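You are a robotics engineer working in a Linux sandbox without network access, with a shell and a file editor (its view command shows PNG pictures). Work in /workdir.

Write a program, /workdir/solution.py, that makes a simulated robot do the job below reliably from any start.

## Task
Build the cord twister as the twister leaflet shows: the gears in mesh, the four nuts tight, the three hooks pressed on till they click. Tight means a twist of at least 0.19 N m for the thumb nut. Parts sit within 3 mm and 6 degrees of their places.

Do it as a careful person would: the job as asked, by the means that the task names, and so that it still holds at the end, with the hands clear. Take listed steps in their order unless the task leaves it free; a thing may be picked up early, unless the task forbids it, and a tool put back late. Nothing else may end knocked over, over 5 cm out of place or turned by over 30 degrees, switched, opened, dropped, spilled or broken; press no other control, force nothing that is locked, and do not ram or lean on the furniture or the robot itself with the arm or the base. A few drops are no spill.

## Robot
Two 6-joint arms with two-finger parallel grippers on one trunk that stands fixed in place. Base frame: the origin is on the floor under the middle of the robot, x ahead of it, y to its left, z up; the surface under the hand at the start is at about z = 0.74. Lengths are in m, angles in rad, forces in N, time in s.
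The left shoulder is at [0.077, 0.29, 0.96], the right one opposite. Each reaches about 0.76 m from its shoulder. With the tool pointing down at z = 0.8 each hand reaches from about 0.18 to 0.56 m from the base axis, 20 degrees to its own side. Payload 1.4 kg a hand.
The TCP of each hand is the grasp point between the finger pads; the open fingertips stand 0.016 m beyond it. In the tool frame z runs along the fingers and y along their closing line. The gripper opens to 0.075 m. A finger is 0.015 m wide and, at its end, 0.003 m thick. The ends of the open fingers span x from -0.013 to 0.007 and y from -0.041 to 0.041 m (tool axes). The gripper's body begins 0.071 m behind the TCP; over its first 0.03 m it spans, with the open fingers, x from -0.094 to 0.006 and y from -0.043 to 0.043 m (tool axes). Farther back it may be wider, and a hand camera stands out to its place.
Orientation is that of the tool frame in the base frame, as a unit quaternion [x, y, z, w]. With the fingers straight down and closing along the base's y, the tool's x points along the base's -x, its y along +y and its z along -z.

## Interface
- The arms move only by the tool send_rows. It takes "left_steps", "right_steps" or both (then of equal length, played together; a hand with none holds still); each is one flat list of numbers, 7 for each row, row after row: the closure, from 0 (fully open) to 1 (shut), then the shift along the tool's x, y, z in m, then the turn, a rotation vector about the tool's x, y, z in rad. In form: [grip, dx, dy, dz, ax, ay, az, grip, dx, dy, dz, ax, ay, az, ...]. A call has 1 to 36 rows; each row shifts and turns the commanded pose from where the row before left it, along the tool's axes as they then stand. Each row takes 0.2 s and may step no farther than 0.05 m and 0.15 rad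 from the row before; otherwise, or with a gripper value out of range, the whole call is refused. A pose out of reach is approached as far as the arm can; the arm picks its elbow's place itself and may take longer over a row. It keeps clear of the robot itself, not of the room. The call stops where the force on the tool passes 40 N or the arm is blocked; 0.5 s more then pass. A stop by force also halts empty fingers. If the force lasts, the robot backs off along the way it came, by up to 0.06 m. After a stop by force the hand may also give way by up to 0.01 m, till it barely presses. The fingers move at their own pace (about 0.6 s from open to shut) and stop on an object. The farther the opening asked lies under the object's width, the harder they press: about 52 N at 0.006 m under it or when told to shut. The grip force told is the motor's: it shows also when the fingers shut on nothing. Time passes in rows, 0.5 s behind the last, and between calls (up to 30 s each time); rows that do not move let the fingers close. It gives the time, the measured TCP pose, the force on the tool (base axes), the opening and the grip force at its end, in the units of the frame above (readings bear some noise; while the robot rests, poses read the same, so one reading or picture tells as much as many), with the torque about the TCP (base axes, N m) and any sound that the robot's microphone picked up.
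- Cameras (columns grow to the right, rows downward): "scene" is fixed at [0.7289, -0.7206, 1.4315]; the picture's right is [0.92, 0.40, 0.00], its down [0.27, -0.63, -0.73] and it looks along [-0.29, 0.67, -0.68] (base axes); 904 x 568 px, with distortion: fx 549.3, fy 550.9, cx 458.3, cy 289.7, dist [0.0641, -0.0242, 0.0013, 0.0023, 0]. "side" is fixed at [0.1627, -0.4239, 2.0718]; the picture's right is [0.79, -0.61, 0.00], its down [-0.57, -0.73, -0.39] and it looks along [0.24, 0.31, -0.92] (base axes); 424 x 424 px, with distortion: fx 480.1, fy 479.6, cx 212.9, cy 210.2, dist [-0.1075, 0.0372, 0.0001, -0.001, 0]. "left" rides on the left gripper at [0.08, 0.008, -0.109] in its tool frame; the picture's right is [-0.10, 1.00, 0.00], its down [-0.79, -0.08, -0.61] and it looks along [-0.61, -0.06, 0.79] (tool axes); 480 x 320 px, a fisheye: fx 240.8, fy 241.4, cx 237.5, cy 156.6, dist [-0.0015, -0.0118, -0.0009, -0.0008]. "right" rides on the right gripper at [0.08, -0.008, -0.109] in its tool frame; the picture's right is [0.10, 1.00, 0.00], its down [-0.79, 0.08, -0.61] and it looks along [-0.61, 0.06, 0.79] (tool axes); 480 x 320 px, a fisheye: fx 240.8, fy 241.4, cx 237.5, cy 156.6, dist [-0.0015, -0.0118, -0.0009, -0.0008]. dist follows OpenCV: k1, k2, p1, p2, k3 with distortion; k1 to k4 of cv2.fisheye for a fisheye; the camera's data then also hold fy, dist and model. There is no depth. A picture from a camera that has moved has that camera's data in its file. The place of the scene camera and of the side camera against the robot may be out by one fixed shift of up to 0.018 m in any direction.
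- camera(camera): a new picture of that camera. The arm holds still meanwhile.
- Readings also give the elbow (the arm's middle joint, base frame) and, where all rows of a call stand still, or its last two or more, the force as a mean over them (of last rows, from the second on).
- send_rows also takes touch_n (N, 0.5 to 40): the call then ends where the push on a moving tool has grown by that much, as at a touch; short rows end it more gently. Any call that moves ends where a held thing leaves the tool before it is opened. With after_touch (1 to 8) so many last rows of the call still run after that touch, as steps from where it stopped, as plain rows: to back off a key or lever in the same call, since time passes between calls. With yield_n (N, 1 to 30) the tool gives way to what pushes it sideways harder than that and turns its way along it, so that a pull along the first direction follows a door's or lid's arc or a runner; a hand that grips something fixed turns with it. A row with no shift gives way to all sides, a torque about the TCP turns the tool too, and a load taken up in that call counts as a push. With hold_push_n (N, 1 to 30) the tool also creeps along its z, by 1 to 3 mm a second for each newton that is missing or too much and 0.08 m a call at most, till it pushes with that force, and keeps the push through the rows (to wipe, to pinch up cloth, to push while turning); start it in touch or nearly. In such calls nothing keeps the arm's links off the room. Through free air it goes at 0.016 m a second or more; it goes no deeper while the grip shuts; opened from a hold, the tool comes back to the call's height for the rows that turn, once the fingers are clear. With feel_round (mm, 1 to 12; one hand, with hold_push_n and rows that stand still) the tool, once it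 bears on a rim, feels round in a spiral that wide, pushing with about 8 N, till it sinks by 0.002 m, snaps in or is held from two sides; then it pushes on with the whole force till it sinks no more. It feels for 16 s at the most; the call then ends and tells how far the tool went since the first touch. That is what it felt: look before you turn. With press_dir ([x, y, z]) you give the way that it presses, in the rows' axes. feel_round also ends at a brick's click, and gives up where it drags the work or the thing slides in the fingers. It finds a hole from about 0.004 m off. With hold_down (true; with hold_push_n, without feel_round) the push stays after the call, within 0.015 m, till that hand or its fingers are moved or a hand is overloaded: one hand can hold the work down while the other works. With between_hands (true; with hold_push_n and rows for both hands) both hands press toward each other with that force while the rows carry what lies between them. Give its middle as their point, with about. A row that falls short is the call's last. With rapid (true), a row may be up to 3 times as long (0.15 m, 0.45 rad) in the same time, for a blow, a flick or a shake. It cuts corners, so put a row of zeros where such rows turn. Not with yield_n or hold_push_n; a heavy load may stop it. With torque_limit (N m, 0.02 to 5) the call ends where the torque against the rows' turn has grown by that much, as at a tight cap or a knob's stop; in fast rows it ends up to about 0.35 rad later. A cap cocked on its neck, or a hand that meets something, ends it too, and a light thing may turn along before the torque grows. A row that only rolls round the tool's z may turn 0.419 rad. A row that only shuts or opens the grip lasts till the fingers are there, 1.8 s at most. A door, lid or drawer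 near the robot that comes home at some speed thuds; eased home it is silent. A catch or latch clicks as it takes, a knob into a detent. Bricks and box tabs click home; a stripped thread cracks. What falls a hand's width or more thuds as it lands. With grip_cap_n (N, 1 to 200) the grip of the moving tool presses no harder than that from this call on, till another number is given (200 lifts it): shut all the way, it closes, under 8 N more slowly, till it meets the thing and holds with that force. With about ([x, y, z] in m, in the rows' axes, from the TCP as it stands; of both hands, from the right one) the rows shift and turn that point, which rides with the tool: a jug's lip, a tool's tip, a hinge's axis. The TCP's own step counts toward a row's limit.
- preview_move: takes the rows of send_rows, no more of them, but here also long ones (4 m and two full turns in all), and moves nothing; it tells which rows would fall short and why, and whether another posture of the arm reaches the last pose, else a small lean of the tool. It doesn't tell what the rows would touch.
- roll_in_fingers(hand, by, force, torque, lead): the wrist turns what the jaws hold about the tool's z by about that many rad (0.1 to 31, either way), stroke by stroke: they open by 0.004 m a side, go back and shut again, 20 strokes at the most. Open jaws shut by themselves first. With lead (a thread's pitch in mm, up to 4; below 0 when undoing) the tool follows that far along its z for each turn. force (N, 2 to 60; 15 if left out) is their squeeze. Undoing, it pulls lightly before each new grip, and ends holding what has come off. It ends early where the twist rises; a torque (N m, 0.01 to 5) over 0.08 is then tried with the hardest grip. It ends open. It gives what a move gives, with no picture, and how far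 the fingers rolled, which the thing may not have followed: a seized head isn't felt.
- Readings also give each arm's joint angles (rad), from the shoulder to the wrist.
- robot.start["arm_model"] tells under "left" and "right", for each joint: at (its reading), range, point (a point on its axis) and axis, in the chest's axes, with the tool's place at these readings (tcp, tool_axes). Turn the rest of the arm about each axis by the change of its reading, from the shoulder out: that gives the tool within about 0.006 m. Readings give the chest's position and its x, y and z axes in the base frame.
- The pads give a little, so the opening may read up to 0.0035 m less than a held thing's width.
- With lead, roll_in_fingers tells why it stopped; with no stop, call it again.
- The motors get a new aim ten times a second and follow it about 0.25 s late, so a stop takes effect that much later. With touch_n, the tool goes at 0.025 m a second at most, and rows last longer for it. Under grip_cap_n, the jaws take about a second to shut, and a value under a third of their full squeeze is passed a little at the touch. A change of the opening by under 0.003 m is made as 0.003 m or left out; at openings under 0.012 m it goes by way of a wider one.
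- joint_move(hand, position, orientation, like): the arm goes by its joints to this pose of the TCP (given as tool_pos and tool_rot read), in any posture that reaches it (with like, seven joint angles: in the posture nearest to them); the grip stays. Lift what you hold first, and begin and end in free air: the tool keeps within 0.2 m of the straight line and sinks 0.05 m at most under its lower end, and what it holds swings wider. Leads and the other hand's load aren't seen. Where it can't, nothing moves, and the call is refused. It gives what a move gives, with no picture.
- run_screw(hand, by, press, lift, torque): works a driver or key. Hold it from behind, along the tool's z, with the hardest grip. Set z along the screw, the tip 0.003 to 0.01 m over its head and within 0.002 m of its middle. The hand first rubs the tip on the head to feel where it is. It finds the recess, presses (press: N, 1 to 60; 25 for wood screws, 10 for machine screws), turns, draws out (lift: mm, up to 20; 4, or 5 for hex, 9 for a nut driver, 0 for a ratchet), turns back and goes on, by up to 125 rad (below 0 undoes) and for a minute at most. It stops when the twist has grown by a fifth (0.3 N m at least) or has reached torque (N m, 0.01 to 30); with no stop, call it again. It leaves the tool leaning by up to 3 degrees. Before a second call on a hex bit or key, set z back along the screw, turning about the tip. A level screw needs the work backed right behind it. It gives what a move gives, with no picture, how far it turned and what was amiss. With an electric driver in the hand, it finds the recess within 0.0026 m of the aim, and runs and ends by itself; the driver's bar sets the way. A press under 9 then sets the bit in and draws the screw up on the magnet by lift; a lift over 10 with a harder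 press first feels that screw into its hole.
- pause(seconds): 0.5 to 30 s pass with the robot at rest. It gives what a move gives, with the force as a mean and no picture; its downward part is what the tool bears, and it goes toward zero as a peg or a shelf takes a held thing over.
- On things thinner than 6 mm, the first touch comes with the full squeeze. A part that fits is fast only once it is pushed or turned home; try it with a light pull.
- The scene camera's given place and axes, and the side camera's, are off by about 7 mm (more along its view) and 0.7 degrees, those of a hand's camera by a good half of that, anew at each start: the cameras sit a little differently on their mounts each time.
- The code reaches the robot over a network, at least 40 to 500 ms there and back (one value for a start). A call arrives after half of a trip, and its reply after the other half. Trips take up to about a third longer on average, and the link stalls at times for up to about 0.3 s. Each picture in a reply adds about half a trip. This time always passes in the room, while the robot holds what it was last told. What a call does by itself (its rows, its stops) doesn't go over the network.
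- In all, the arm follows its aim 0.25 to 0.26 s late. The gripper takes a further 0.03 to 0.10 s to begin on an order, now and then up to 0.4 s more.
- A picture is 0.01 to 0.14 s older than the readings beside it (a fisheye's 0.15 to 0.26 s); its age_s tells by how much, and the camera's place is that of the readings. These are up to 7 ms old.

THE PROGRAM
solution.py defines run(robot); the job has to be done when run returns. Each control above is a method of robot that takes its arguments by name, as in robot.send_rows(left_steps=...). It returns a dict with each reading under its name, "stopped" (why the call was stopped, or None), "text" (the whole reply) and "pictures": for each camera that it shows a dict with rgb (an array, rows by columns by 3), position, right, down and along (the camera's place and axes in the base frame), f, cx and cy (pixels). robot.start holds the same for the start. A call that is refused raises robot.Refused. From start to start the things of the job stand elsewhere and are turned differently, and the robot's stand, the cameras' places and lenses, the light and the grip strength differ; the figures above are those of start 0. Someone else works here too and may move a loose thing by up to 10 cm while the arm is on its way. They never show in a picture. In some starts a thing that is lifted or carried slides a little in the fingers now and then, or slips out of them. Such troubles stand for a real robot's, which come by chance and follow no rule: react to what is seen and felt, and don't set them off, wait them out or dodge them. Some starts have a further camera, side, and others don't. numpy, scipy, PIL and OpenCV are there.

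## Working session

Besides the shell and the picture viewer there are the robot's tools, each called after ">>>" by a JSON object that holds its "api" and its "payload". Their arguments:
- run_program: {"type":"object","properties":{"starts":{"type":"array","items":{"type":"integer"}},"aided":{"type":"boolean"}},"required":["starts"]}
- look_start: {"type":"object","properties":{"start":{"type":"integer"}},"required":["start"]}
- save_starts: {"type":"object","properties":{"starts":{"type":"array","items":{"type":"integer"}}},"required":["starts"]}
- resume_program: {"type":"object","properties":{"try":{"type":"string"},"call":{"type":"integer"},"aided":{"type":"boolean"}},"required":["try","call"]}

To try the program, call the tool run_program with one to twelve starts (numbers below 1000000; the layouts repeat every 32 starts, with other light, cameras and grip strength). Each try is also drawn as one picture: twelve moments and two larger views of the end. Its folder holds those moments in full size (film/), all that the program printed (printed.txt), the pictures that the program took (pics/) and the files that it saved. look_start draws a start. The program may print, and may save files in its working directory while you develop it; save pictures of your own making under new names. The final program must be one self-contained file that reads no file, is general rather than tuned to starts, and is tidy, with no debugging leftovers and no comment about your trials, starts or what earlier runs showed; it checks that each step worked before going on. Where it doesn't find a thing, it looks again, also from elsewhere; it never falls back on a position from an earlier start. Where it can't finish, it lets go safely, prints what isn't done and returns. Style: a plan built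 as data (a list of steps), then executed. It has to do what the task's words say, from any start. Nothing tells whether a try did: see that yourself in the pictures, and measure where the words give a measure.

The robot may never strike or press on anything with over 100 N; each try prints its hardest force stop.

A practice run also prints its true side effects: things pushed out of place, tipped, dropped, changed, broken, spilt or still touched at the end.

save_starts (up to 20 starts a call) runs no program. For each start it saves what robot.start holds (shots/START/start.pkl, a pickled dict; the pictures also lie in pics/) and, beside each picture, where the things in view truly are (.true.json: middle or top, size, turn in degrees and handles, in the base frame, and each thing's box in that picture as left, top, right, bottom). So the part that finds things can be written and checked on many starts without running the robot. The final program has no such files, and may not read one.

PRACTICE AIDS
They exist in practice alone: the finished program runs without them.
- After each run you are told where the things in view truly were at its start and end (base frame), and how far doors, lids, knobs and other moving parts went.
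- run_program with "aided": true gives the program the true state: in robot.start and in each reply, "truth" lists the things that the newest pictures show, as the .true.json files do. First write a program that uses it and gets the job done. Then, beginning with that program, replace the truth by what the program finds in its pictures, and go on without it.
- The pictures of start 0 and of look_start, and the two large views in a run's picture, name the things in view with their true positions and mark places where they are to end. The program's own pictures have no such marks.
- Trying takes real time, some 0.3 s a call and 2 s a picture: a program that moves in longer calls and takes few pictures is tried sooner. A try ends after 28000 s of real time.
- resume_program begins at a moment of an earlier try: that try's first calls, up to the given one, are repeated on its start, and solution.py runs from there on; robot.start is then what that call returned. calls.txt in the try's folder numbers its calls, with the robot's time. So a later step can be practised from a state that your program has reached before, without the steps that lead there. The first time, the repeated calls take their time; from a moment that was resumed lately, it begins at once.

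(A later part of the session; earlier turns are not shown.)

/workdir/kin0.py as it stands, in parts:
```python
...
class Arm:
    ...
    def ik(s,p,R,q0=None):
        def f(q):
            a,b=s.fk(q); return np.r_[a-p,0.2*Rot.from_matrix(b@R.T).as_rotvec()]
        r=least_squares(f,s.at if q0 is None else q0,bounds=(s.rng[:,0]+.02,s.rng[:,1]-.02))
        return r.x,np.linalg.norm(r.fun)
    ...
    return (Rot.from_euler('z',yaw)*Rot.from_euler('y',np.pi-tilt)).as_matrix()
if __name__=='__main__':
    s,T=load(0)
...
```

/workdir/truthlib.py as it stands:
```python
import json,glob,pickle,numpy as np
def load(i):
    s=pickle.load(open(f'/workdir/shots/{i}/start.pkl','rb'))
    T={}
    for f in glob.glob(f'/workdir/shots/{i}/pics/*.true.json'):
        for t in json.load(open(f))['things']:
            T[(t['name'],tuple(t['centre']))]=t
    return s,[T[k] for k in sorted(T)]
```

>>> {"api": "run_program", "payload": {"starts": [5], "aided": true}}

```text
start 5: the program ran to its end; ended at 69 s after 58 calls; force stops 0; side effects: none; picture: runs/004_start5/film.png
truly, at the start (base frame, m): drive gear middle [0.539, 0.395, 0.783], turned 103.0 degrees; small gear middle [0.415, 0.29, 0.8], turned -90.0 degrees; small gear middle [0.355, 0.29, 0.8], turned -90.0 degrees; small gear middle [0.295, 0.29, 0.8], turned -90.0 degrees; spacer middle [0.373, -0.033, 0.766], turned 15.0 degrees; spacer middle [0.323, -0.025, 0.766], turned -96.0 degrees; spacer middle [0.312, -0.184, 0.766], turned 34.0 degrees; spacer middle [0.307, -0.138, 0.766], turned 159.0 degrees; gear cover middle [0.472, -0.107, 0.775], turned -90.0 degrees; thumb nut middle [0.322, 0.023, 0.755], turned -70.0 degrees; thumb nut middle [0.229, 0.132, 0.751],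 turned 63.0 degrees; thumb nut middle [0.341, -0.265, 0.747], turned 42.0 degrees; thumb nut middle [0.396, -0.224, 0.747], turned -178.0 degrees; strand hook middle [0.257, 0.218, 0.756], turned 117.0 degrees; strand hook middle [0.284, 0.355, 0.756], turned -38.0 degrees; strand hook middle [0.274, 0.396, 0.756], turned 25.0 degrees
truly, at the end (base frame, m): drive gear middle [0.539, 0.395, 0.783], turned 103.0 degrees; small gear middle [0.415, 0.29, 0.8], turned -90.0 degrees; small gear middle [0.355, 0.29, 0.8], turned -90.0 degrees; small gear middle [0.295, 0.29, 0.8], turned -90.0 degrees; spacer middle [0.373, -0.033, 0.766], turned 15.0 degrees; spacer middle [0.323, -0.025, 0.766], turned -96.0 degrees; spacer middle [0.312, -0.184, 0.766], turned 34.0 degrees; spacer middle [0.307, -0.138, 0.766], turned 159.0 degrees; gear cover middle [0.472, -0.107, 0.775], turned -90.0 degrees; thumb nut middle [0.322, 0.023, 0.755], turned -70.0 degrees; thumb nut middle [0.229, 0.132, 0.751], turned 63.0 degrees; thumb nut middle [0.341, -0.265, 0.747], turned 42.0 degrees; thumb nut middle [0.396, -0.224, 0.747], turned -178.0 degrees; strand hook middle [0.257, 0.218, 0.756], turned 117.0 degrees; strand hook middle [0.284, 0.355, 0.756], turned -38.0 degrees; strand hook middle [0.274, 0.396, 0.756], turned 25.0 degrees
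 0.01, 0.0] None 0.022 []
pic left 9 None real 0.94
 left 1 t 31.5 real 0.47 err [0.1 0.  0.5] [-0.017  -0.2636  0.0651] [0.3, -0.7, 0.0] [0.04, 0.0, 0.02] None 0.045 []
zero left 1 t 32.5 real 0.36 err [0.1 0.  0.5] [-0.017  -0.2636  0.0651] [-0.4, 0.0, 0.4] [0.02, -0.01, -0.01] None 0.045 []
pic left 10 None real 0.61
 left 6 t 35.1 real 0.86 err [ 0.5  0.6 -0.7] [-0.02   -0.3266  0.2283] [-2.2, -0.1, 0.0] [0.04, 0.0, 0.03] None 0.075 []
pic left 11 None real 0.93
 left 1 t 36.7 real 0.45 err [0.3 0.4 0.4] [-0.02   -0.3266  0.2283] [-0.7, -0.2, 0.1] [-0.01, 0.02, 0.02] None 0.075 []
pic left 12 None real 0.63
 left 9 t 39.8 real 1.04 err [ 1.3 -0.3 -0.3] [ 0.033  0.118 -0.446] [1.1, 0.7, -1.5] [-0.01, -0.01, 0.02] None 0.075 []
pic left 13 None real 0.64
 left 7 t 42.5 real 0.97 err [-0.9  1.9  0.9] [ 0.2867 -0.1119  0.0511] [-2.3, -1.0, -0.3] [0.0, 0.08, 0.04] None 0.075 []
pic left 14 None real 1.00
 left 2 t 44.2 real 0.54 err [0.1 0.3 1.1] [ 0.2867 -0.1119  0.0511] [-1.5, -1.3, -0.3] [-0.01, -0.01, 0.03] None 0.075 []
pic left 15 None real 0.55
 left 9 t 47.4 real 1.18 err [ 1.6 -1.7 -1.1] [-0.     -0.4584  0.1146] [-0.5, 1.2, 0.8] [0.01, 0.0, 0.0] None 0.075 []
pic left 16 None real 0.63
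 left 3 t 49.3 real 0.81 err [ 1.6 -0.8  1.6] [-0.     -0.2292  0.1146] [0.2, -0.2, -0.1] [-0.02, 0.05, 0.0] None 0.075 []
pic left 17 None real 0.70
 left 11 t 52.9 real 1.26 err [-0.2 -0.4 -1.1] [-0.0944 -0.3879 -0.3795] [1.1, 0.4, -0.7] [-0.02, 0.01, 0.02] None 0.075 []
pic left 18 None real 0.85
 left 11 t 56.6 real 1.38 err [ 0.2  0.3 -0.3] [-0.1146 -0.2292  0.2292] [0.1, -0.7, 0.9] [0.01, 0.01, 0.01] None 0.075 []
 right 9 t 59.2 real 1.06 err [-2.1  1.   0.7] [ 0.4584 -0.4584  0.2292] [-3.1, -1.4, -0.2] [0.02, 0.02, 0.02] None 0.075 []
pic right 19 None real 0.88
 right 4 t 61.3 real 0.66 err [-0.9 -0.8  0.2] [ 0.0422  0.0795 -0.1359] [1.9, 1.2, 0.3] [0.02, 0.03, -0.01] None 0.075 []
pic right 20 None real 0.69
pic scene 21 None real 1.29
 right 5 t 64.1 real 0.81 err [-0.2 -0.5  0.1] [-0.     -0.2292  0.2292] [1.5, 0.1, 0.5] [0.03, -0.01, -0.02] None 0.075 []
pic right 22 None real 0.68
 right 3 t 66.1 real 0.68 err [-0.3  0.1  2.7] [0.1142 0.13   0.01  ] [-0.4, -0.1, 1.3] [-0.01, 0.0, -0.03] None 0.075 []
pic right 23 None real 0.65
pic scene 24 None real 1.28
 right 3 t 68.5 real 0.54 err [-0.2  0.   0.1] [0.1142 0.3585 0.01  ] [0.2, 0.0, -2.2] [0.05, -0.03, -0.03] None 0.075 []
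/workdir/runs/004_start5 3.13.15 (main, Aug  5 2026, 12:25:43) [GCC 15.3.0] 2
```

```bash
cd /workdir; ls runs/004_start5 runs/004_start5/pics | head -40; head -c 7000 runs/004_start5/printed.txt; head -5 runs/004_start5/calls.txt
```

```text
runs/004_start5:
calls.txt
film
film.png
log.pkl
pics
printed.txt
solution.py

runs/004_start5/pics:
000_left.json
000_left.png
000_right.json
000_right.png
000_scene.json
000_scene.png
000_side.json
000_side.png
008_left.json
008_left.png
013_left.json
013_left.png
014_scene.json
014_scene.png
016_left.json
016_left.png
018_left.json
018_left.png
021_left.json
021_left.png
023_left.json
023_left.png
024_scene.json
024_scene.png
027_left.json
027_left.png
031_left.json
031_left.png
034_left.json
034_left.png
zero left 1 t 0.9 real 0.35 err [-0.1  0.2  0. ] [0. 0. 0.] [0.0, -0.1, 0.2] [0.01, -0.02, 0.01] None 0.075 []
time: 0.9
left_tool_pos: [0.306, 0.25, 1.0085]
left_tool_rot: [0.001, 1.0, 0.002, -0.001]
left_contact_force: [0.0, -0.1, 0.2]
left_mean force: [0.06, 0.08, 0.24]
left_ft_torque: [0.01, -0.02, 0.01]
left_grip_width: 0.075
left_gripper_force: 0.0
left_joint angles: [0.173, 0.091, 0.0, 1.618, 1.435, 1.574, 0.171]
left_elbow: [0.1031, 0.292, 1.223]
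right_tool_pos: [0.27, -0.0446, 0.9845]
right_tool_rot: [-0.001, 1.0, 0.001, 0.002]
right_contact_force: [0.2, 0.6, 0.6]
right_mean force: [0.23, 0.03, -0.02]
right_ft_torque: [0.01, -0.02, 0.02]
right_grip_width: 0.075
right_gripper_force: 0.0
right_joint angles: [0.789, 0.337, 0.0, 1.41, 1.389, 1.573, 0.787]
right_elbow: [0.136, -0.224, 1.2091]
left joints allow a turn about the tool's z of: [2.269, -1.92]
chest position: [0.0, 0.0001, 0.96]
chest axes: [[1.0, 0.0, 0.0], [0.0, 1.0, 0.0], [0.0, 0.0, 1.0]]
dict_keys(['stopped', 'text', 'time', 'left_tool_pos', 'left_tool_rot', 'left_contact_force', 'left_mean force', 'left_ft_torque', 'left_grip_width', 'left_gripper_force', 'left_joint angles', 'left_elbow', 'right_tool_pos', 'right_tool_rot', 'right_contact_force', 'right_mean force', 'right_ft_torque', 'right_grip_width', 'right_gripper_force', 'right_joint angles', 'right_elbow', "left joints allow a turn about the tool's z of", 'chest position', 'chest axes', 'truth', 'pictures'])
zero left 1 t 2.0 real 0.37 err [-0.1  0.2  0. ] [0. 0. 0.] [0.7, 0.2, 0.8] [-0.03, -0.02, -0.02] None 0.075 []
zero left 1 t 3.0 real 0.36 err [-0.1  0.2  0. ] [0. 0. 0.] [0.1, 0.0, 0.3] [-0.02, 0.01, -0.01] None 0.075 []
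left hand would fall short: row 1 (row 1: joint 4 at its end (1 is at the shoulder); short by 0.509 m and 0.0 rad; no clear posture reaches the last pose from here)
 right 8 t 5.8 real 0.94 err [ 0.8 -0.9  0.6] [-0.2292 -0.3438 -0.    ] [0.7, -0.1, -0.7] [0.06, -0.01, -0.03] None 0.075 []
 left 7 t 8.0 real 1.31 err [-2.2  0.9  0.6] [ 0.      0.1146 -0.3438] [-3.0, 2.0, -1.0] [-0.01, 0.02, -0.02] None 0.075 []
pic left 0 None real 0.66
taken
dict_keys(['stopped', 'text', 'taken', 'truth', 'pictures'])
zero left 1 t 9.5 real 0.41 err [-1.5  0.6  0.7] [ 0.      0.     -0.3438] [-1.6, 0.7, 0.1] [0.0, 0.02, 0.01] None 0.075 []
zero left 1 t 10.5 real 0.37 err [-1.5  0.6  0.7] [ 0.      0.     -0.3438] [-1.6, 0.2, -0.4] [-0.02, 0.02, -0.02] None 0.075 []
 left 2 t 12.0 real 0.54 err [-0.9  0.2 -0.2] [-0.1146  0.2292  0.1146] [4.2, -1.5, 0.4] [0.01, 0.03, 0.03] None 0.075 []
pic left 1 None real 0.96
pic scene 2 None real 0.91
 left 5 t 14.9 real 0.82 err [ 0.   0.1 -0.6] [-0.1881  0.0639  0.1439] [2.7, -1.1, -1.4] [0.01, 0.03, 0.0] None 0.075 []
pic left 3 None real 0.69
 left 6 t 17.5 real 0.92 err [1.2 0.1 1.1] [ 0.09   -0.1096  0.0756] [-2.7, 0.2, -0.7] [0.0, -0.04, -0.04] None 0.075 []
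pic left 4 None real 0.70
 left 11 t 21.0 real 1.24 err [0.4 0.7 0.7] [-0.0993 -0.2393 -0.2065] [-1.4, 0.5, -1.0] [-0.03, -0.01, 0.02] None 0.075 []
pic left 5 None real 1.06
 left 6 t 23.5 real 0.76 err [-0.2  0.9 -0.4] [ 0.2117  0.1707 -0.0081] [0.7, -2.2, 0.1] [0.02, 0.02, 0.02] None 0.075 []
pic left 6 None real 0.65
pic scene 7 None real 0.99
 left 1 t 25.9 real 0.58 err [0.2 0.3 0.4] [-0.017  -0.2636  0.0651] [-1.1, 0.0, -0.4] [0.01, -0.02, -0.02] None 0.0 []
zero left 1 t 27.0 real 0.37 err [0.2 0.3 0.4] [-0.017  -0.2636  0.0651] [-0.3, -0.2, -0.1] [0.0, -0.01, 0.03] None 0.0 []
pic left 8 None real 0.61
 left 1 t 28.7 real 0.51 err [0.2 0.2 0.4] [-0.017  -0.2636  0.0651] [-0.4, 0.2, 0.9] [-0.01, 0.03, -0.03] None 0.022 []
zero left 1 t 29.7 real 0.40 err [0.2 0.2 0.5] [-0.017  -0.2636  0.0651] [0.2, -0.8, -0.1] [-0.01, 0.01, 0.0] None 0.022 []
pic left 9 None real 0.94
 left 1 t 31.5 real 0.47 err [0.1 0.  0.5] [-0.017  -0.2636  0.0651] [0.3, -0.7, 0.0] [0.04, 0.0, 0.02] None 0.045 []
zero left 1 t 32.5 real 0.36 err [0.1 0.  0.5] [-0.017  -0.2636  0.0651] [-0.4, 0.0, 0.4] [0.02, -0.01, -0.01] None 0.045 []
pic left 10 None real 0.61
 left 6 t 35.1 real 0.86 err [ 0.5  0.6 -0.7] [-0.02   -0.3266  0.2283] [-2.2, -0.1, 0.0] [0.04, 0.0, 0.03] None 0.075 []
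pic left 11 None real 0.93
 left 1 t 36.7 real 0.45 err [0.3 0.4 0.4] [-0.02   -0.3266  0.2283] [-0.7, -0.2, 0.1] [-0.01, 0.02, 0.02] None 0.075 []
pic left 12 None real 0.63
 left 9 t 39.8 real 1.04 err [ 1.3 -0.3 -0.3] [ 0.033  0.118 -0.446] [1.1, 0.7, -1.5] [-0.01, -0.01, 0.02] None 0.075 []
pic left 13 None real 0.64
 left 7 t 42.5 real 0.97 err [-0.9  1.9  0.9] [ 0.2867 -0.1119  0.0511] [-2.3, -1.0, -0.3] [0.0, 0.08, 0.04] None 0.075 []
pic left 14 None real 1.00
 left 2 t 44.2 real 0.54 err [0.1 0.3 1.1] [ 0.2867 -0.1119  0.0511] [-1.5, -1.3, -0.3] [-0.01, -0.01, 0.03] None 0.075 []
pic left 15 None real 0.55
 left 9 t 47.4 real 1.18 err [ 1.6 -1.7 -1.1] [-0.     -0.4584  0.1146] [-0.5, 1.2, 0.8] [0.01, 0.0, 0.0] None 0.075 []
pic left 16 None real 0.63
 left 3 t 49.3 real 0.81 err [ 1.6 -0.8  1.6] [-0.     -0.2292  0.1146] [0.2, -0.2, -0.1] [-0.02, 0.05, 0.0] None 0.075 []
pic left 17 None real 0.70
 left 11 t 52.9 real 1.26 err [-0.2 -0.4 -1.1] [-0.0944 -0.3879 -0.3795] [1.1, 0.4, -0.7] [-0.02, 0.01, 0.02] None 0.075 []
pic left 18 None real 0.85
 left 11 t 56.6 real 1.38 err [ 0.2  0.3 -0.3] [-0.1146 -0.2292  0.2292] [0.1, -0.7, 0.9] [0.01, 0.01, 0.01] None 0.075 []
 right 9 t 59.2 real 1.06 err [-2.1  1.   0.7] [ 0.4584 -0.4584  0.2292] [-3.1, -1.4, -0.2] [0.02, 0.02, 0.02] None 0.075 []
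pic right 19 None real 0.88
 right 4 t 61.3 real 0.66 err [-0.9 -0.8  0.2] [ 0.0422  0.0795 -0.1359] [1.9, 1.2, 0.3] [0.02, 0.03, -0.01] None 0.075 []
pic right 20 None real 0.69
pic scene 21 None real 1.29
 right 5 t 64.1 real 0.81 err [-0.2 -0.5  0.1] [-0.     -0.2292  0.2292] [1.5, 0.1, 0.5] [0.03, -0.01, -0.02] None 0.075 []
pic right 22 None real 0.68
 right 3 t 66.1 real 0.68 err [-0.3  0.1  2.7] [0.1142 0.13   0.01  ] [-0.4, -0.1, 1.3] [-0.01, 0.0, -0.03] None 0.075 []
pic right 23 None real 0.65
pic scene 24 None real 1.28
 right 3 t 68.5 real 0.54 err [-0.2  0.   0.1] [0.1142 0.3585 0.01  ] [0.2, 0.0, -2.2] [0.05, -0.03, -0.03] None 0.075 []
/workdir/runs/004_start5 3.13.15 (main, Aug  5 2026, 12:25:43) [GCC 15.3.0] 2
1 0.9 s send_rows
2 2.0 s send_rows
3 3.0 s send_rows
4 3.4 s preview_move
5 5.8 s send_rows
```

```bash
cd /workdir; cat > mont.py <<'E'
import sys,cv2,numpy as np
def mont(ims,cols,out,scale=1):
    ims=[cv2.resize(i,None,fx=scale,fy=scale,interpolation=cv2.INTER_CUBIC if scale>1 else cv2.INTER_AREA) for i in ims]
    h=max(i.shape[0] for i in ims);w=max(i.shape[1] for i in ims)
    rows=(len(ims)+cols-1)//cols
    M=np.zeros((rows*h,cols*w,3),np.uint8)
    for k,i in enumerate(ims): M[k//cols*h:k//cols*h+i.shape[0],k%cols*w:k%cols*w+i.shape[1]]=i
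    cv2.imwrite(out,M)
if __name__=='__main__':
    ims=[]
    for f in sys.argv[3:]:
        i=cv2.imread(f); cv2.putText(i,f.split('/')[-1][:-4],(3,14),0,.5,(0,255,255),1); ims.append(i)
    mont(ims,int(sys.argv[1]),'/workdir/v/m.png',float(sys.argv[2]))
E
python3 mont.py 4 1 $(ls runs/004_start5/pics/*_left.png runs/004_start5/pics/*_right.png | grep -v /000)
```

```text
(no output)
```

View /workdir/v/m.png

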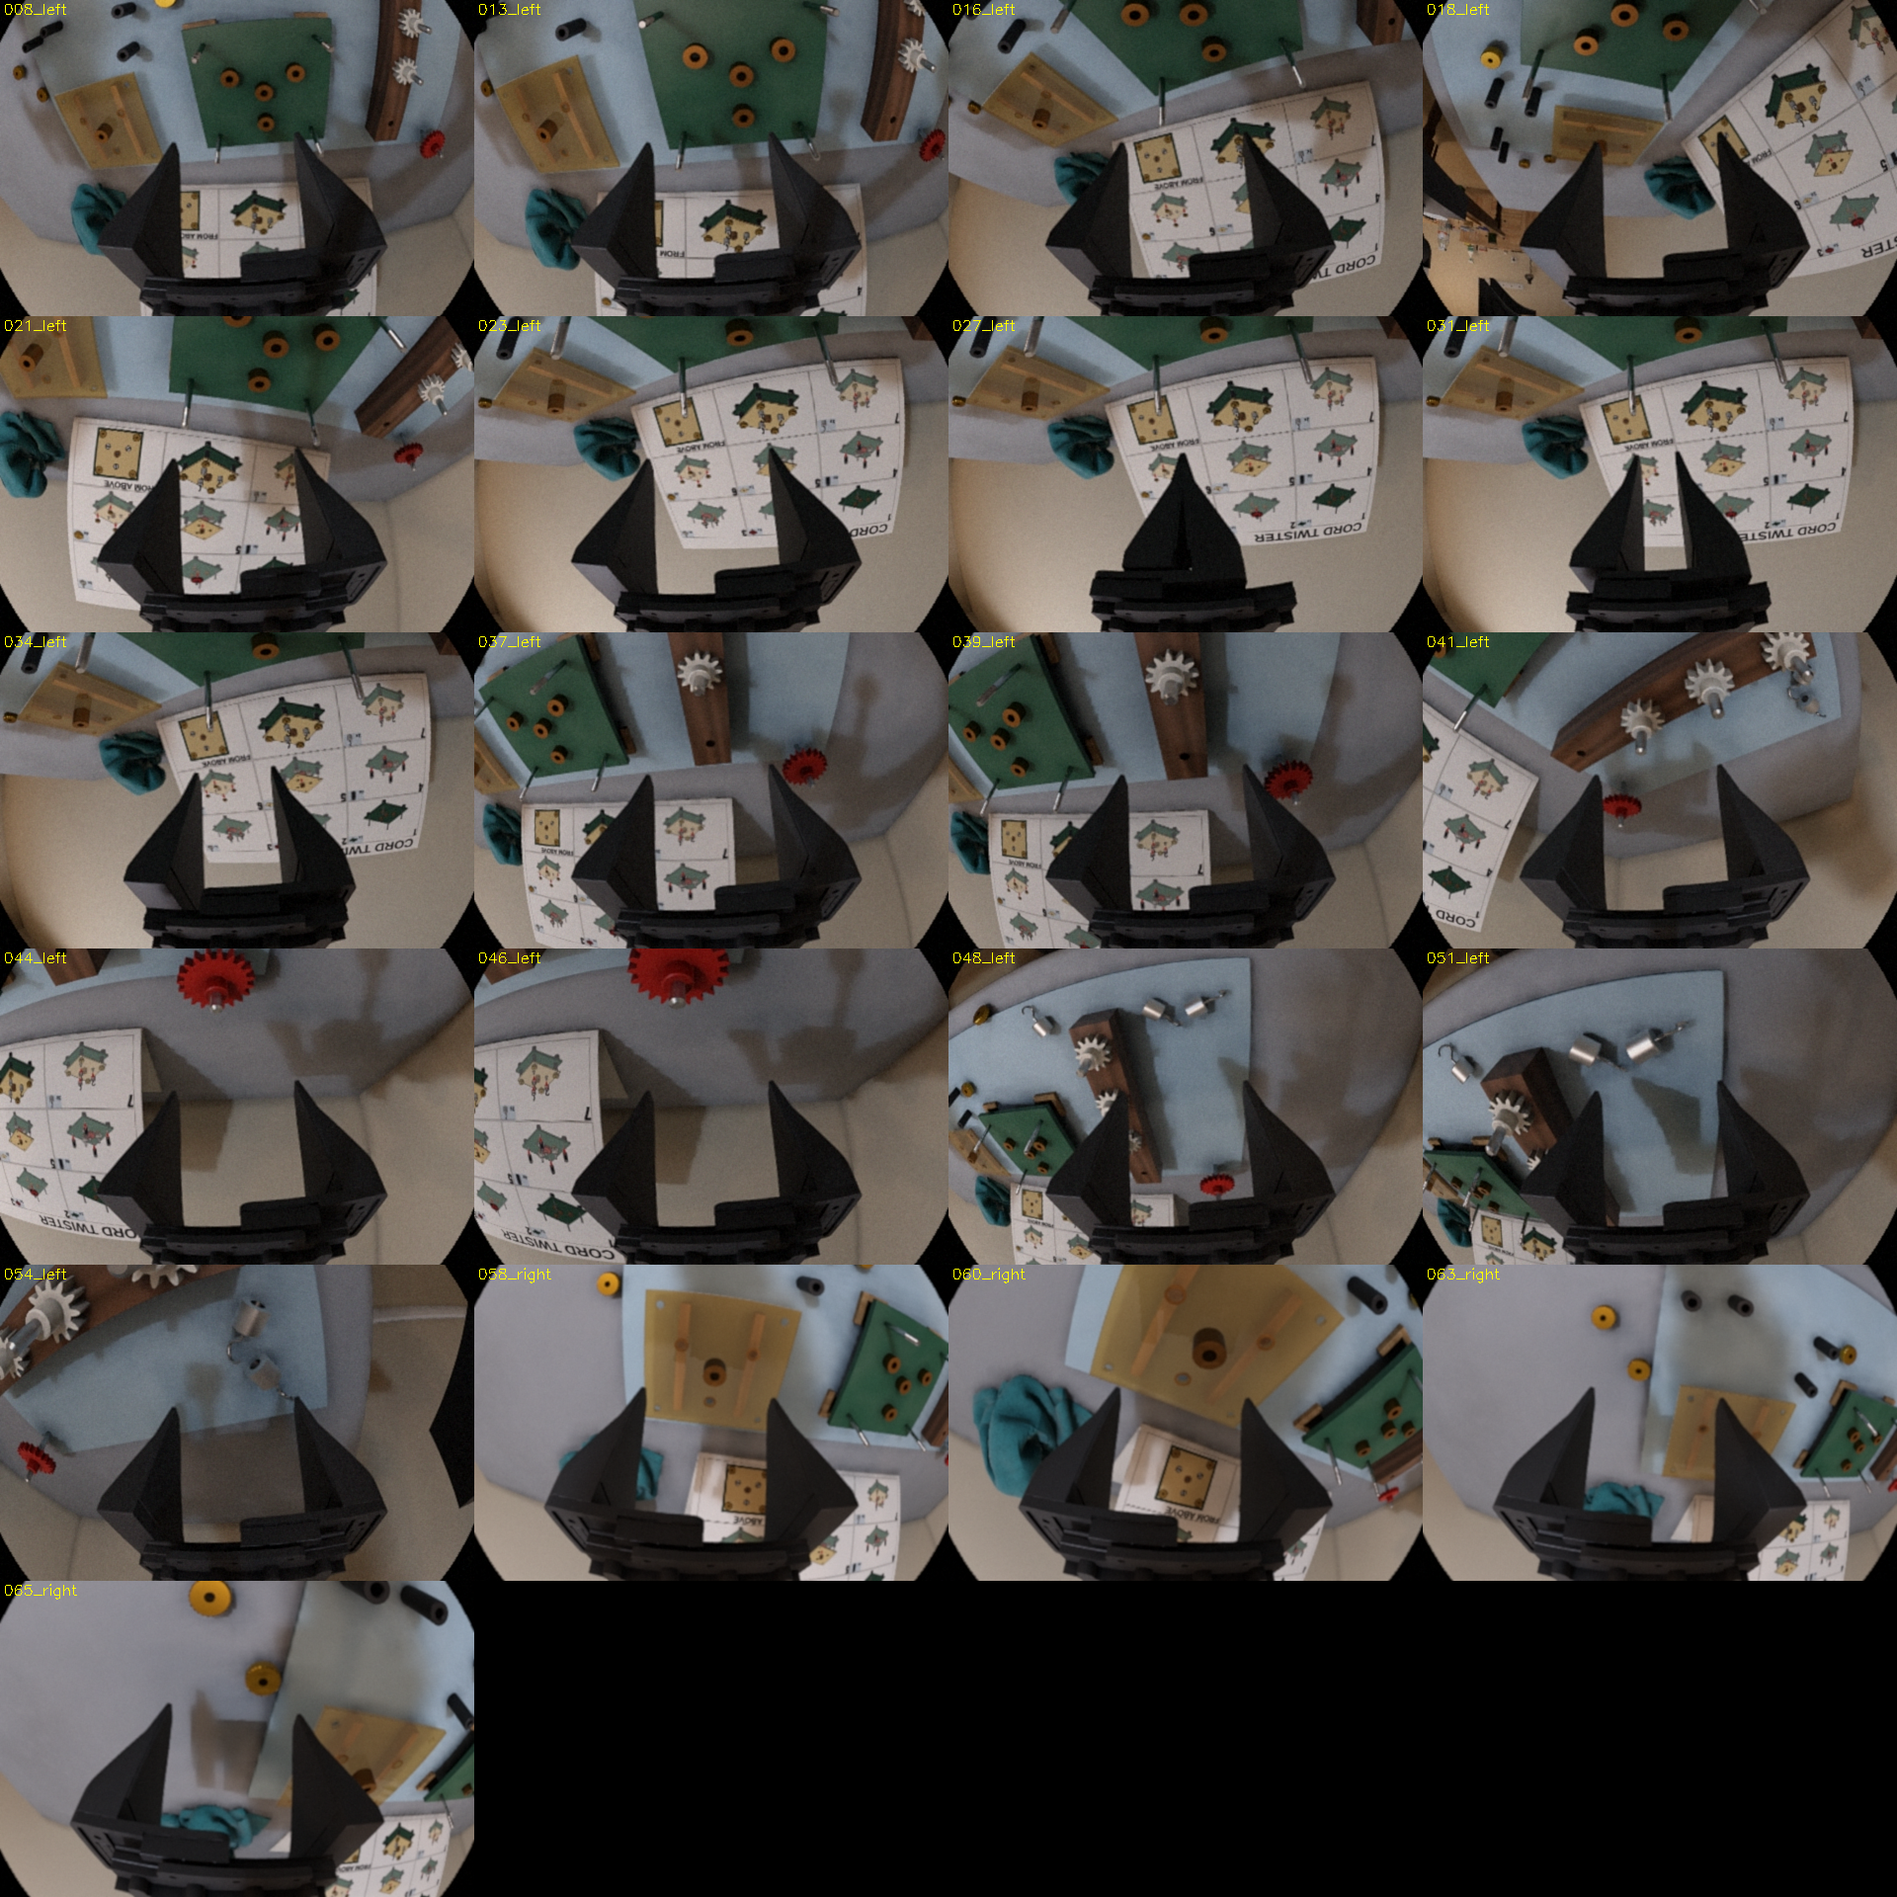

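```bash
cd /workdir; python3 -c "
import cv2
from mont import mont
P='runs/004_start5/pics/'
def c(f,x,y,w=130,h=110): return cv2.imread(P+f+'.png')[y:y+h,x:x+w]
mont([c('046_left',140,0),c('041_left',200,20),c('051_left',140,50),c('054_left',190,20),c('054_left',0,0),c('065_right',170,0),c('060_right',200,40),c('013_left',150,0),c('051_left',0,80)],3,'v/a.png',4.5)
mont([cv2.imread(P+'024_scene.png')[60:400,330:750],cv2.imread(P+'014_scene.png')[60:400,330:750]],2,'v/b.png',2.2)
"
```

```text
(no output)
```

View /workdir/v/a.png

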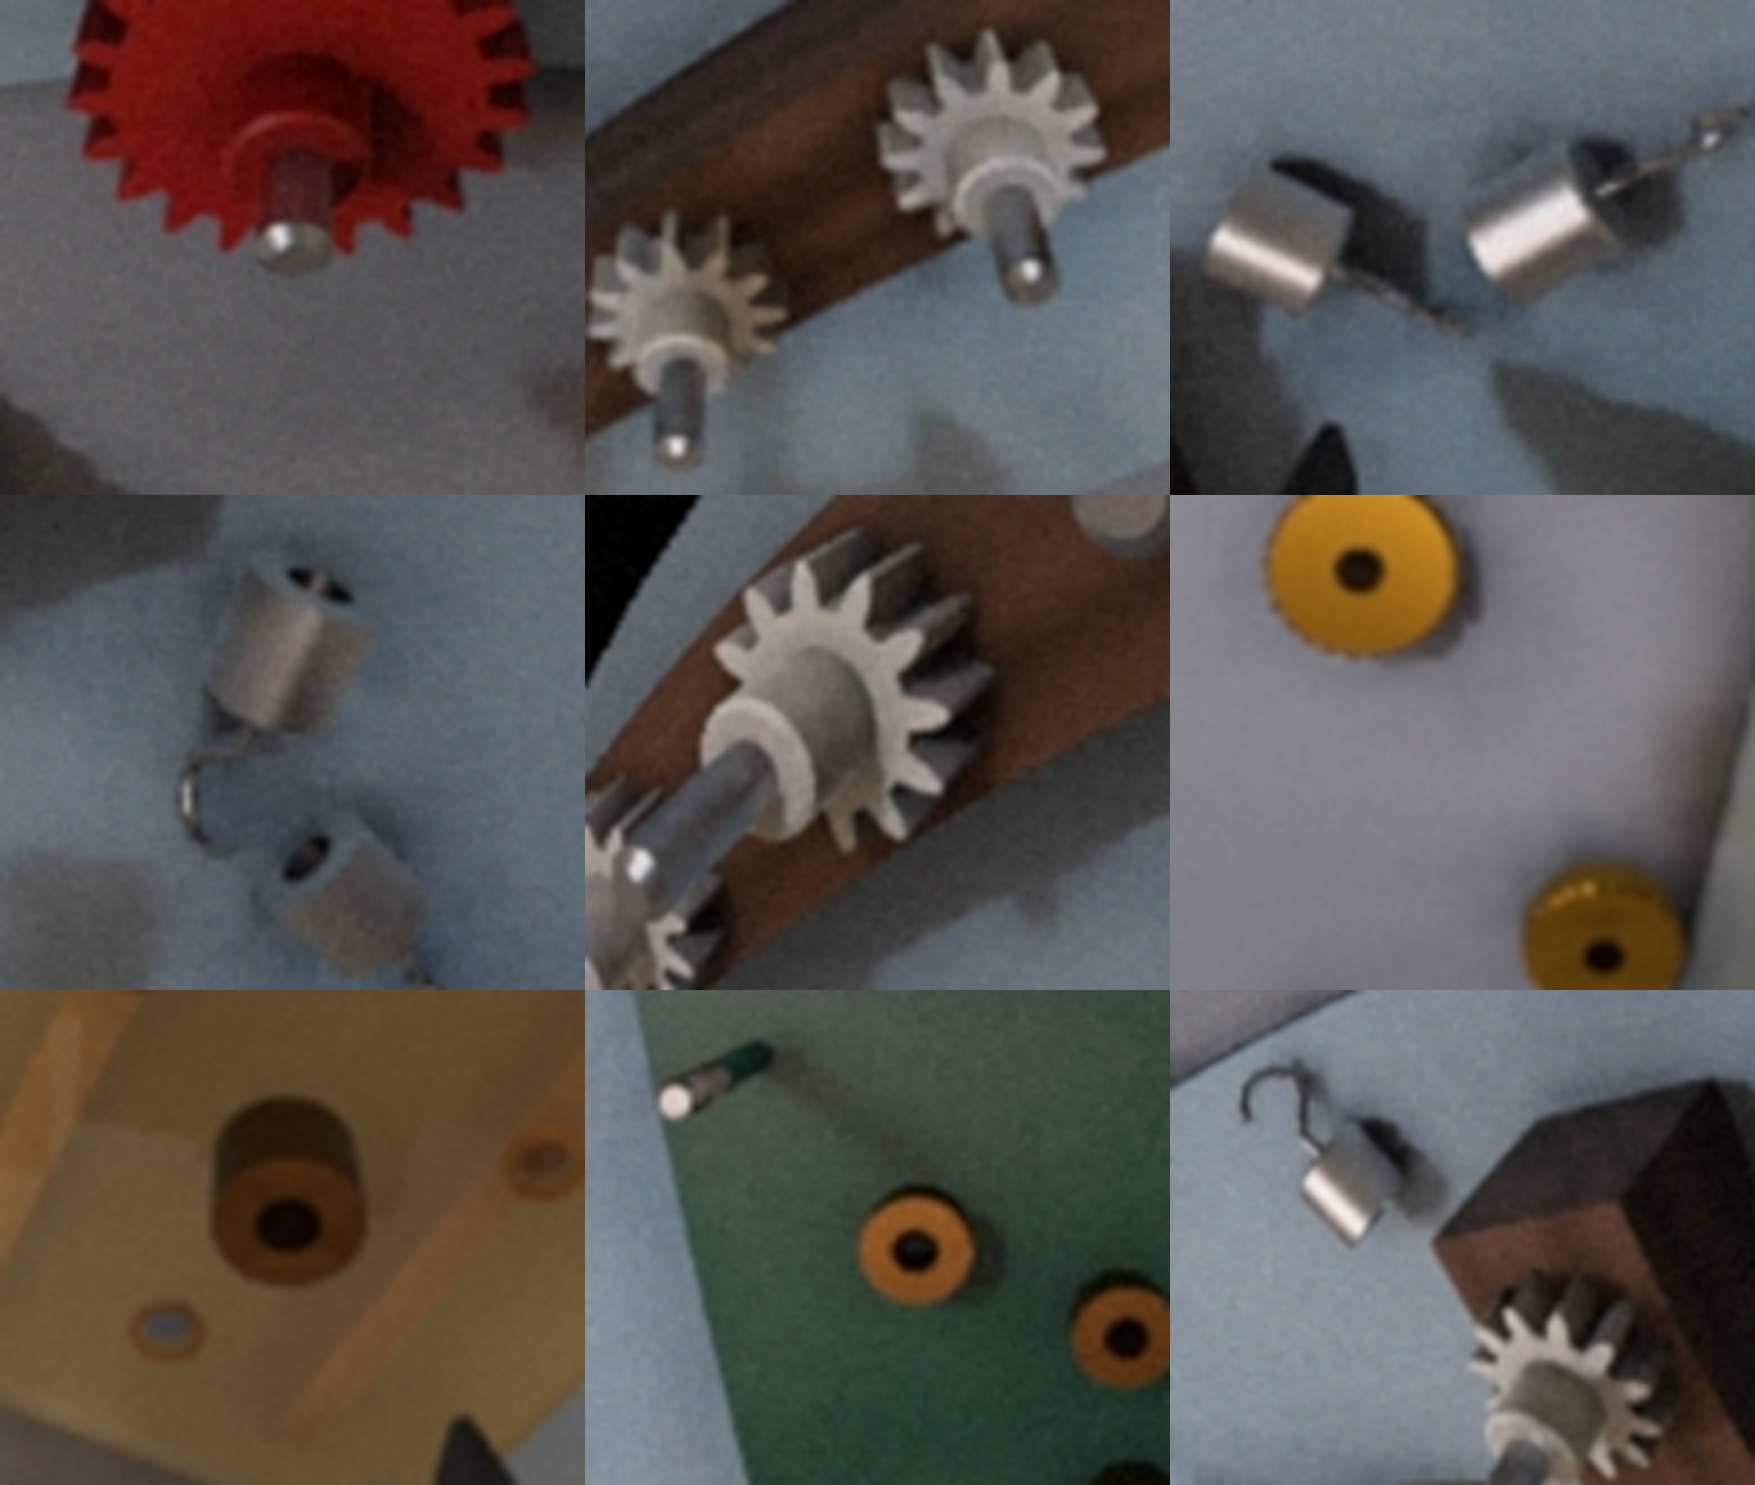

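View /workdir/v/b.png

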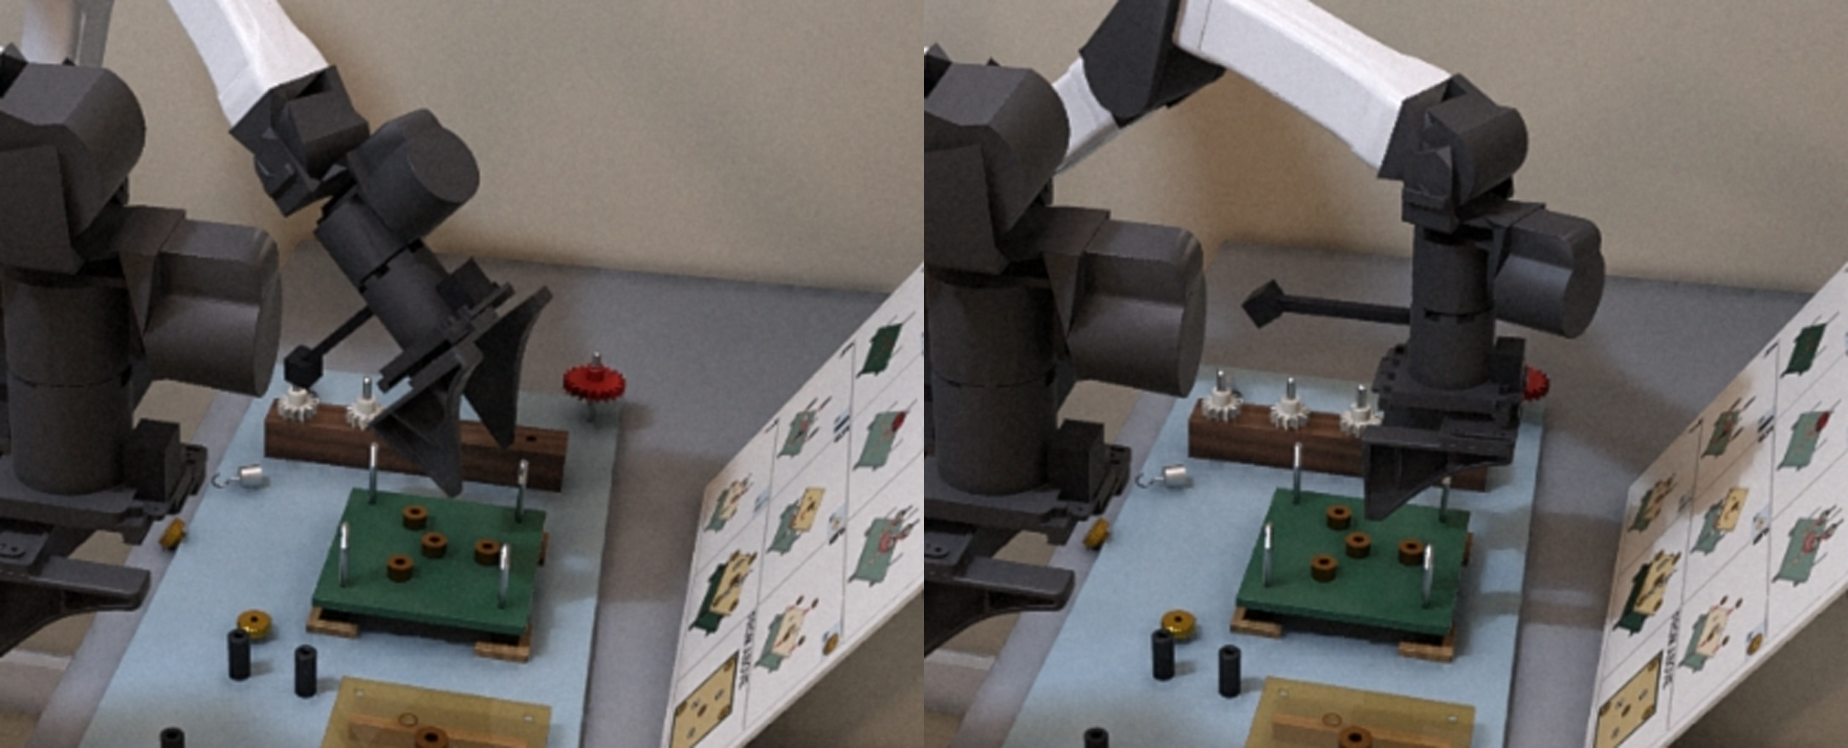

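```bash
cd /workdir; mkdir -p dev
cat > dev/xlib.py <<'E'
import numpy as np, pickle, time, sys, os
from scipy.spatial.transform import Rotation as Rot
np.set_printoptions(precision=4,suppress=True,linewidth=200)
def tool(yaw,tilt,roll=0):
    return (Rot.from_euler('z',yaw,degrees=True)*Rot.from_euler('y',180-tilt,degrees=True)*Rot.from_euler('z',roll,degrees=True)).as_matrix()
class X:
    def __init__(s,robot):
        s.robot=robot; st=robot.start; s.LOG=[('start',st)]; s.last=st
        s.cmd={h:(np.array(st[h+'_tool_pos']),Rot.from_quat(st[h+'_tool_rot']).as_matrix()) for h in('left','right')}
        s.grip={'left':0,'right':0}
    def go(s,h,p,R,g=None,tag='',hold=0,**kw):
        if g is not None: s.grip[h]=g
        p0,R0=s.cmd[h]; p=np.array(p,float)
        rv=Rot.from_matrix(R0.T@R).as_rotvec()
        n=max(1,int(np.ceil(max(np.linalg.norm(p-p0)/.04,np.linalg.norm(rv)/.14))))
        rows=[];Rc=R0
        for i in range(n):
            rows+=[s.grip[h],*(Rc.T@(p-p0)/n),*(rv/n)]
            Rc=Rc@Rot.from_rotvec(rv/n).as_matrix()
        rows+=[s.grip[h],0,0,0,0,0,0]*hold
        r=s.robot.send_rows(**{h+'_steps':[float(x) for x in rows]},**kw)
        s.cmd[h]=(p,R); s.last=r
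        pm=np.array(r[h+'_tool_pos']);Rm=Rot.from_quat(r[h+'_tool_rot']).as_matrix()
        print(tag,h,n,'t',r['time'],'err',((pm-p)*1000).round(1),np.degrees(Rot.from_matrix(Rm@R.T).as_rotvec()).round(1),r[h+'_contact_force'],r['stopped'],r[h+'_grip_width'])
        s.LOG.append(('go',h,p,R,{k:v for k,v in r.items() if k!='pictures'}))
        return r
    def pic(s,c):
        r=s.robot.camera(camera=c)
        s.LOG.append(('pic',c,r,{k:v for k,v in s.last.items() if k!='pictures'})); return r
    def save(s): pickle.dump(s.LOG,open('log.pkl','wb'))
E
cat > solution.py <<'E'
import sys; sys.path.insert(0,'/workdir/dev'); sys.path.insert(0,'/workdir')
from xlib import *
from kin0 import Arm
def run(robot):
    t0=time.time(); print('wall',t0)
    x=X(robot); st=robot.start
    c=[t for t in st['truth'] if t['name']=='gear cover'][0]['centre']
    B=np.array([c[0],c[1]+.197,.775])
    rng=np.random.default_rng(1)
    for h,o,sg in(('left','right',1),('right','left',-1)):
        x.go(o,[.25,-sg*.35,1.0],tool(0,0))
        A=Arm(st['arm_model'][h],np.array(st['chest position']))
        head=np.degrees(np.arctan2(B[1]-sg*.3,B[0]-.06))
        n=0
        for k in range(400):
            yaw=head+rng.uniform(-70,70); tilt=rng.uniform(-10,45); roll=rng.uniform(-15,15)
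            p=B+[rng.uniform(-.16,0),sg*rng.uniform(-.05,.15),rng.uniform(.09,.2)]
            R=tool(yaw,tilt,roll)
            cam=p+R@[.08,0,-.109]
            if cam[2]<.89: continue
            d=R.T@(B-cam); d/=np.linalg.norm(d)
            a=np.degrees(np.arctan2(-d[0],d[2])); b=np.degrees(np.arcsin(d[1]))
            if not(12<a<36 and abs(b)<30): continue
            q,e=A.ik(p,R,np.array([0,1,1.5,.5,1.57,0]))
            if e>1e-4 or q[2]<.5: continue
            x.go(h,p,R,hold=1); x.pic(h); n+=1
            if n==22: break
        x.go(h,[.25,sg*.35,1.0],tool(0,0))
    x.pic('scene')
    x.save(); print('wall',time.time(),time.time()-t0)
E
```

```text
(no output)
```

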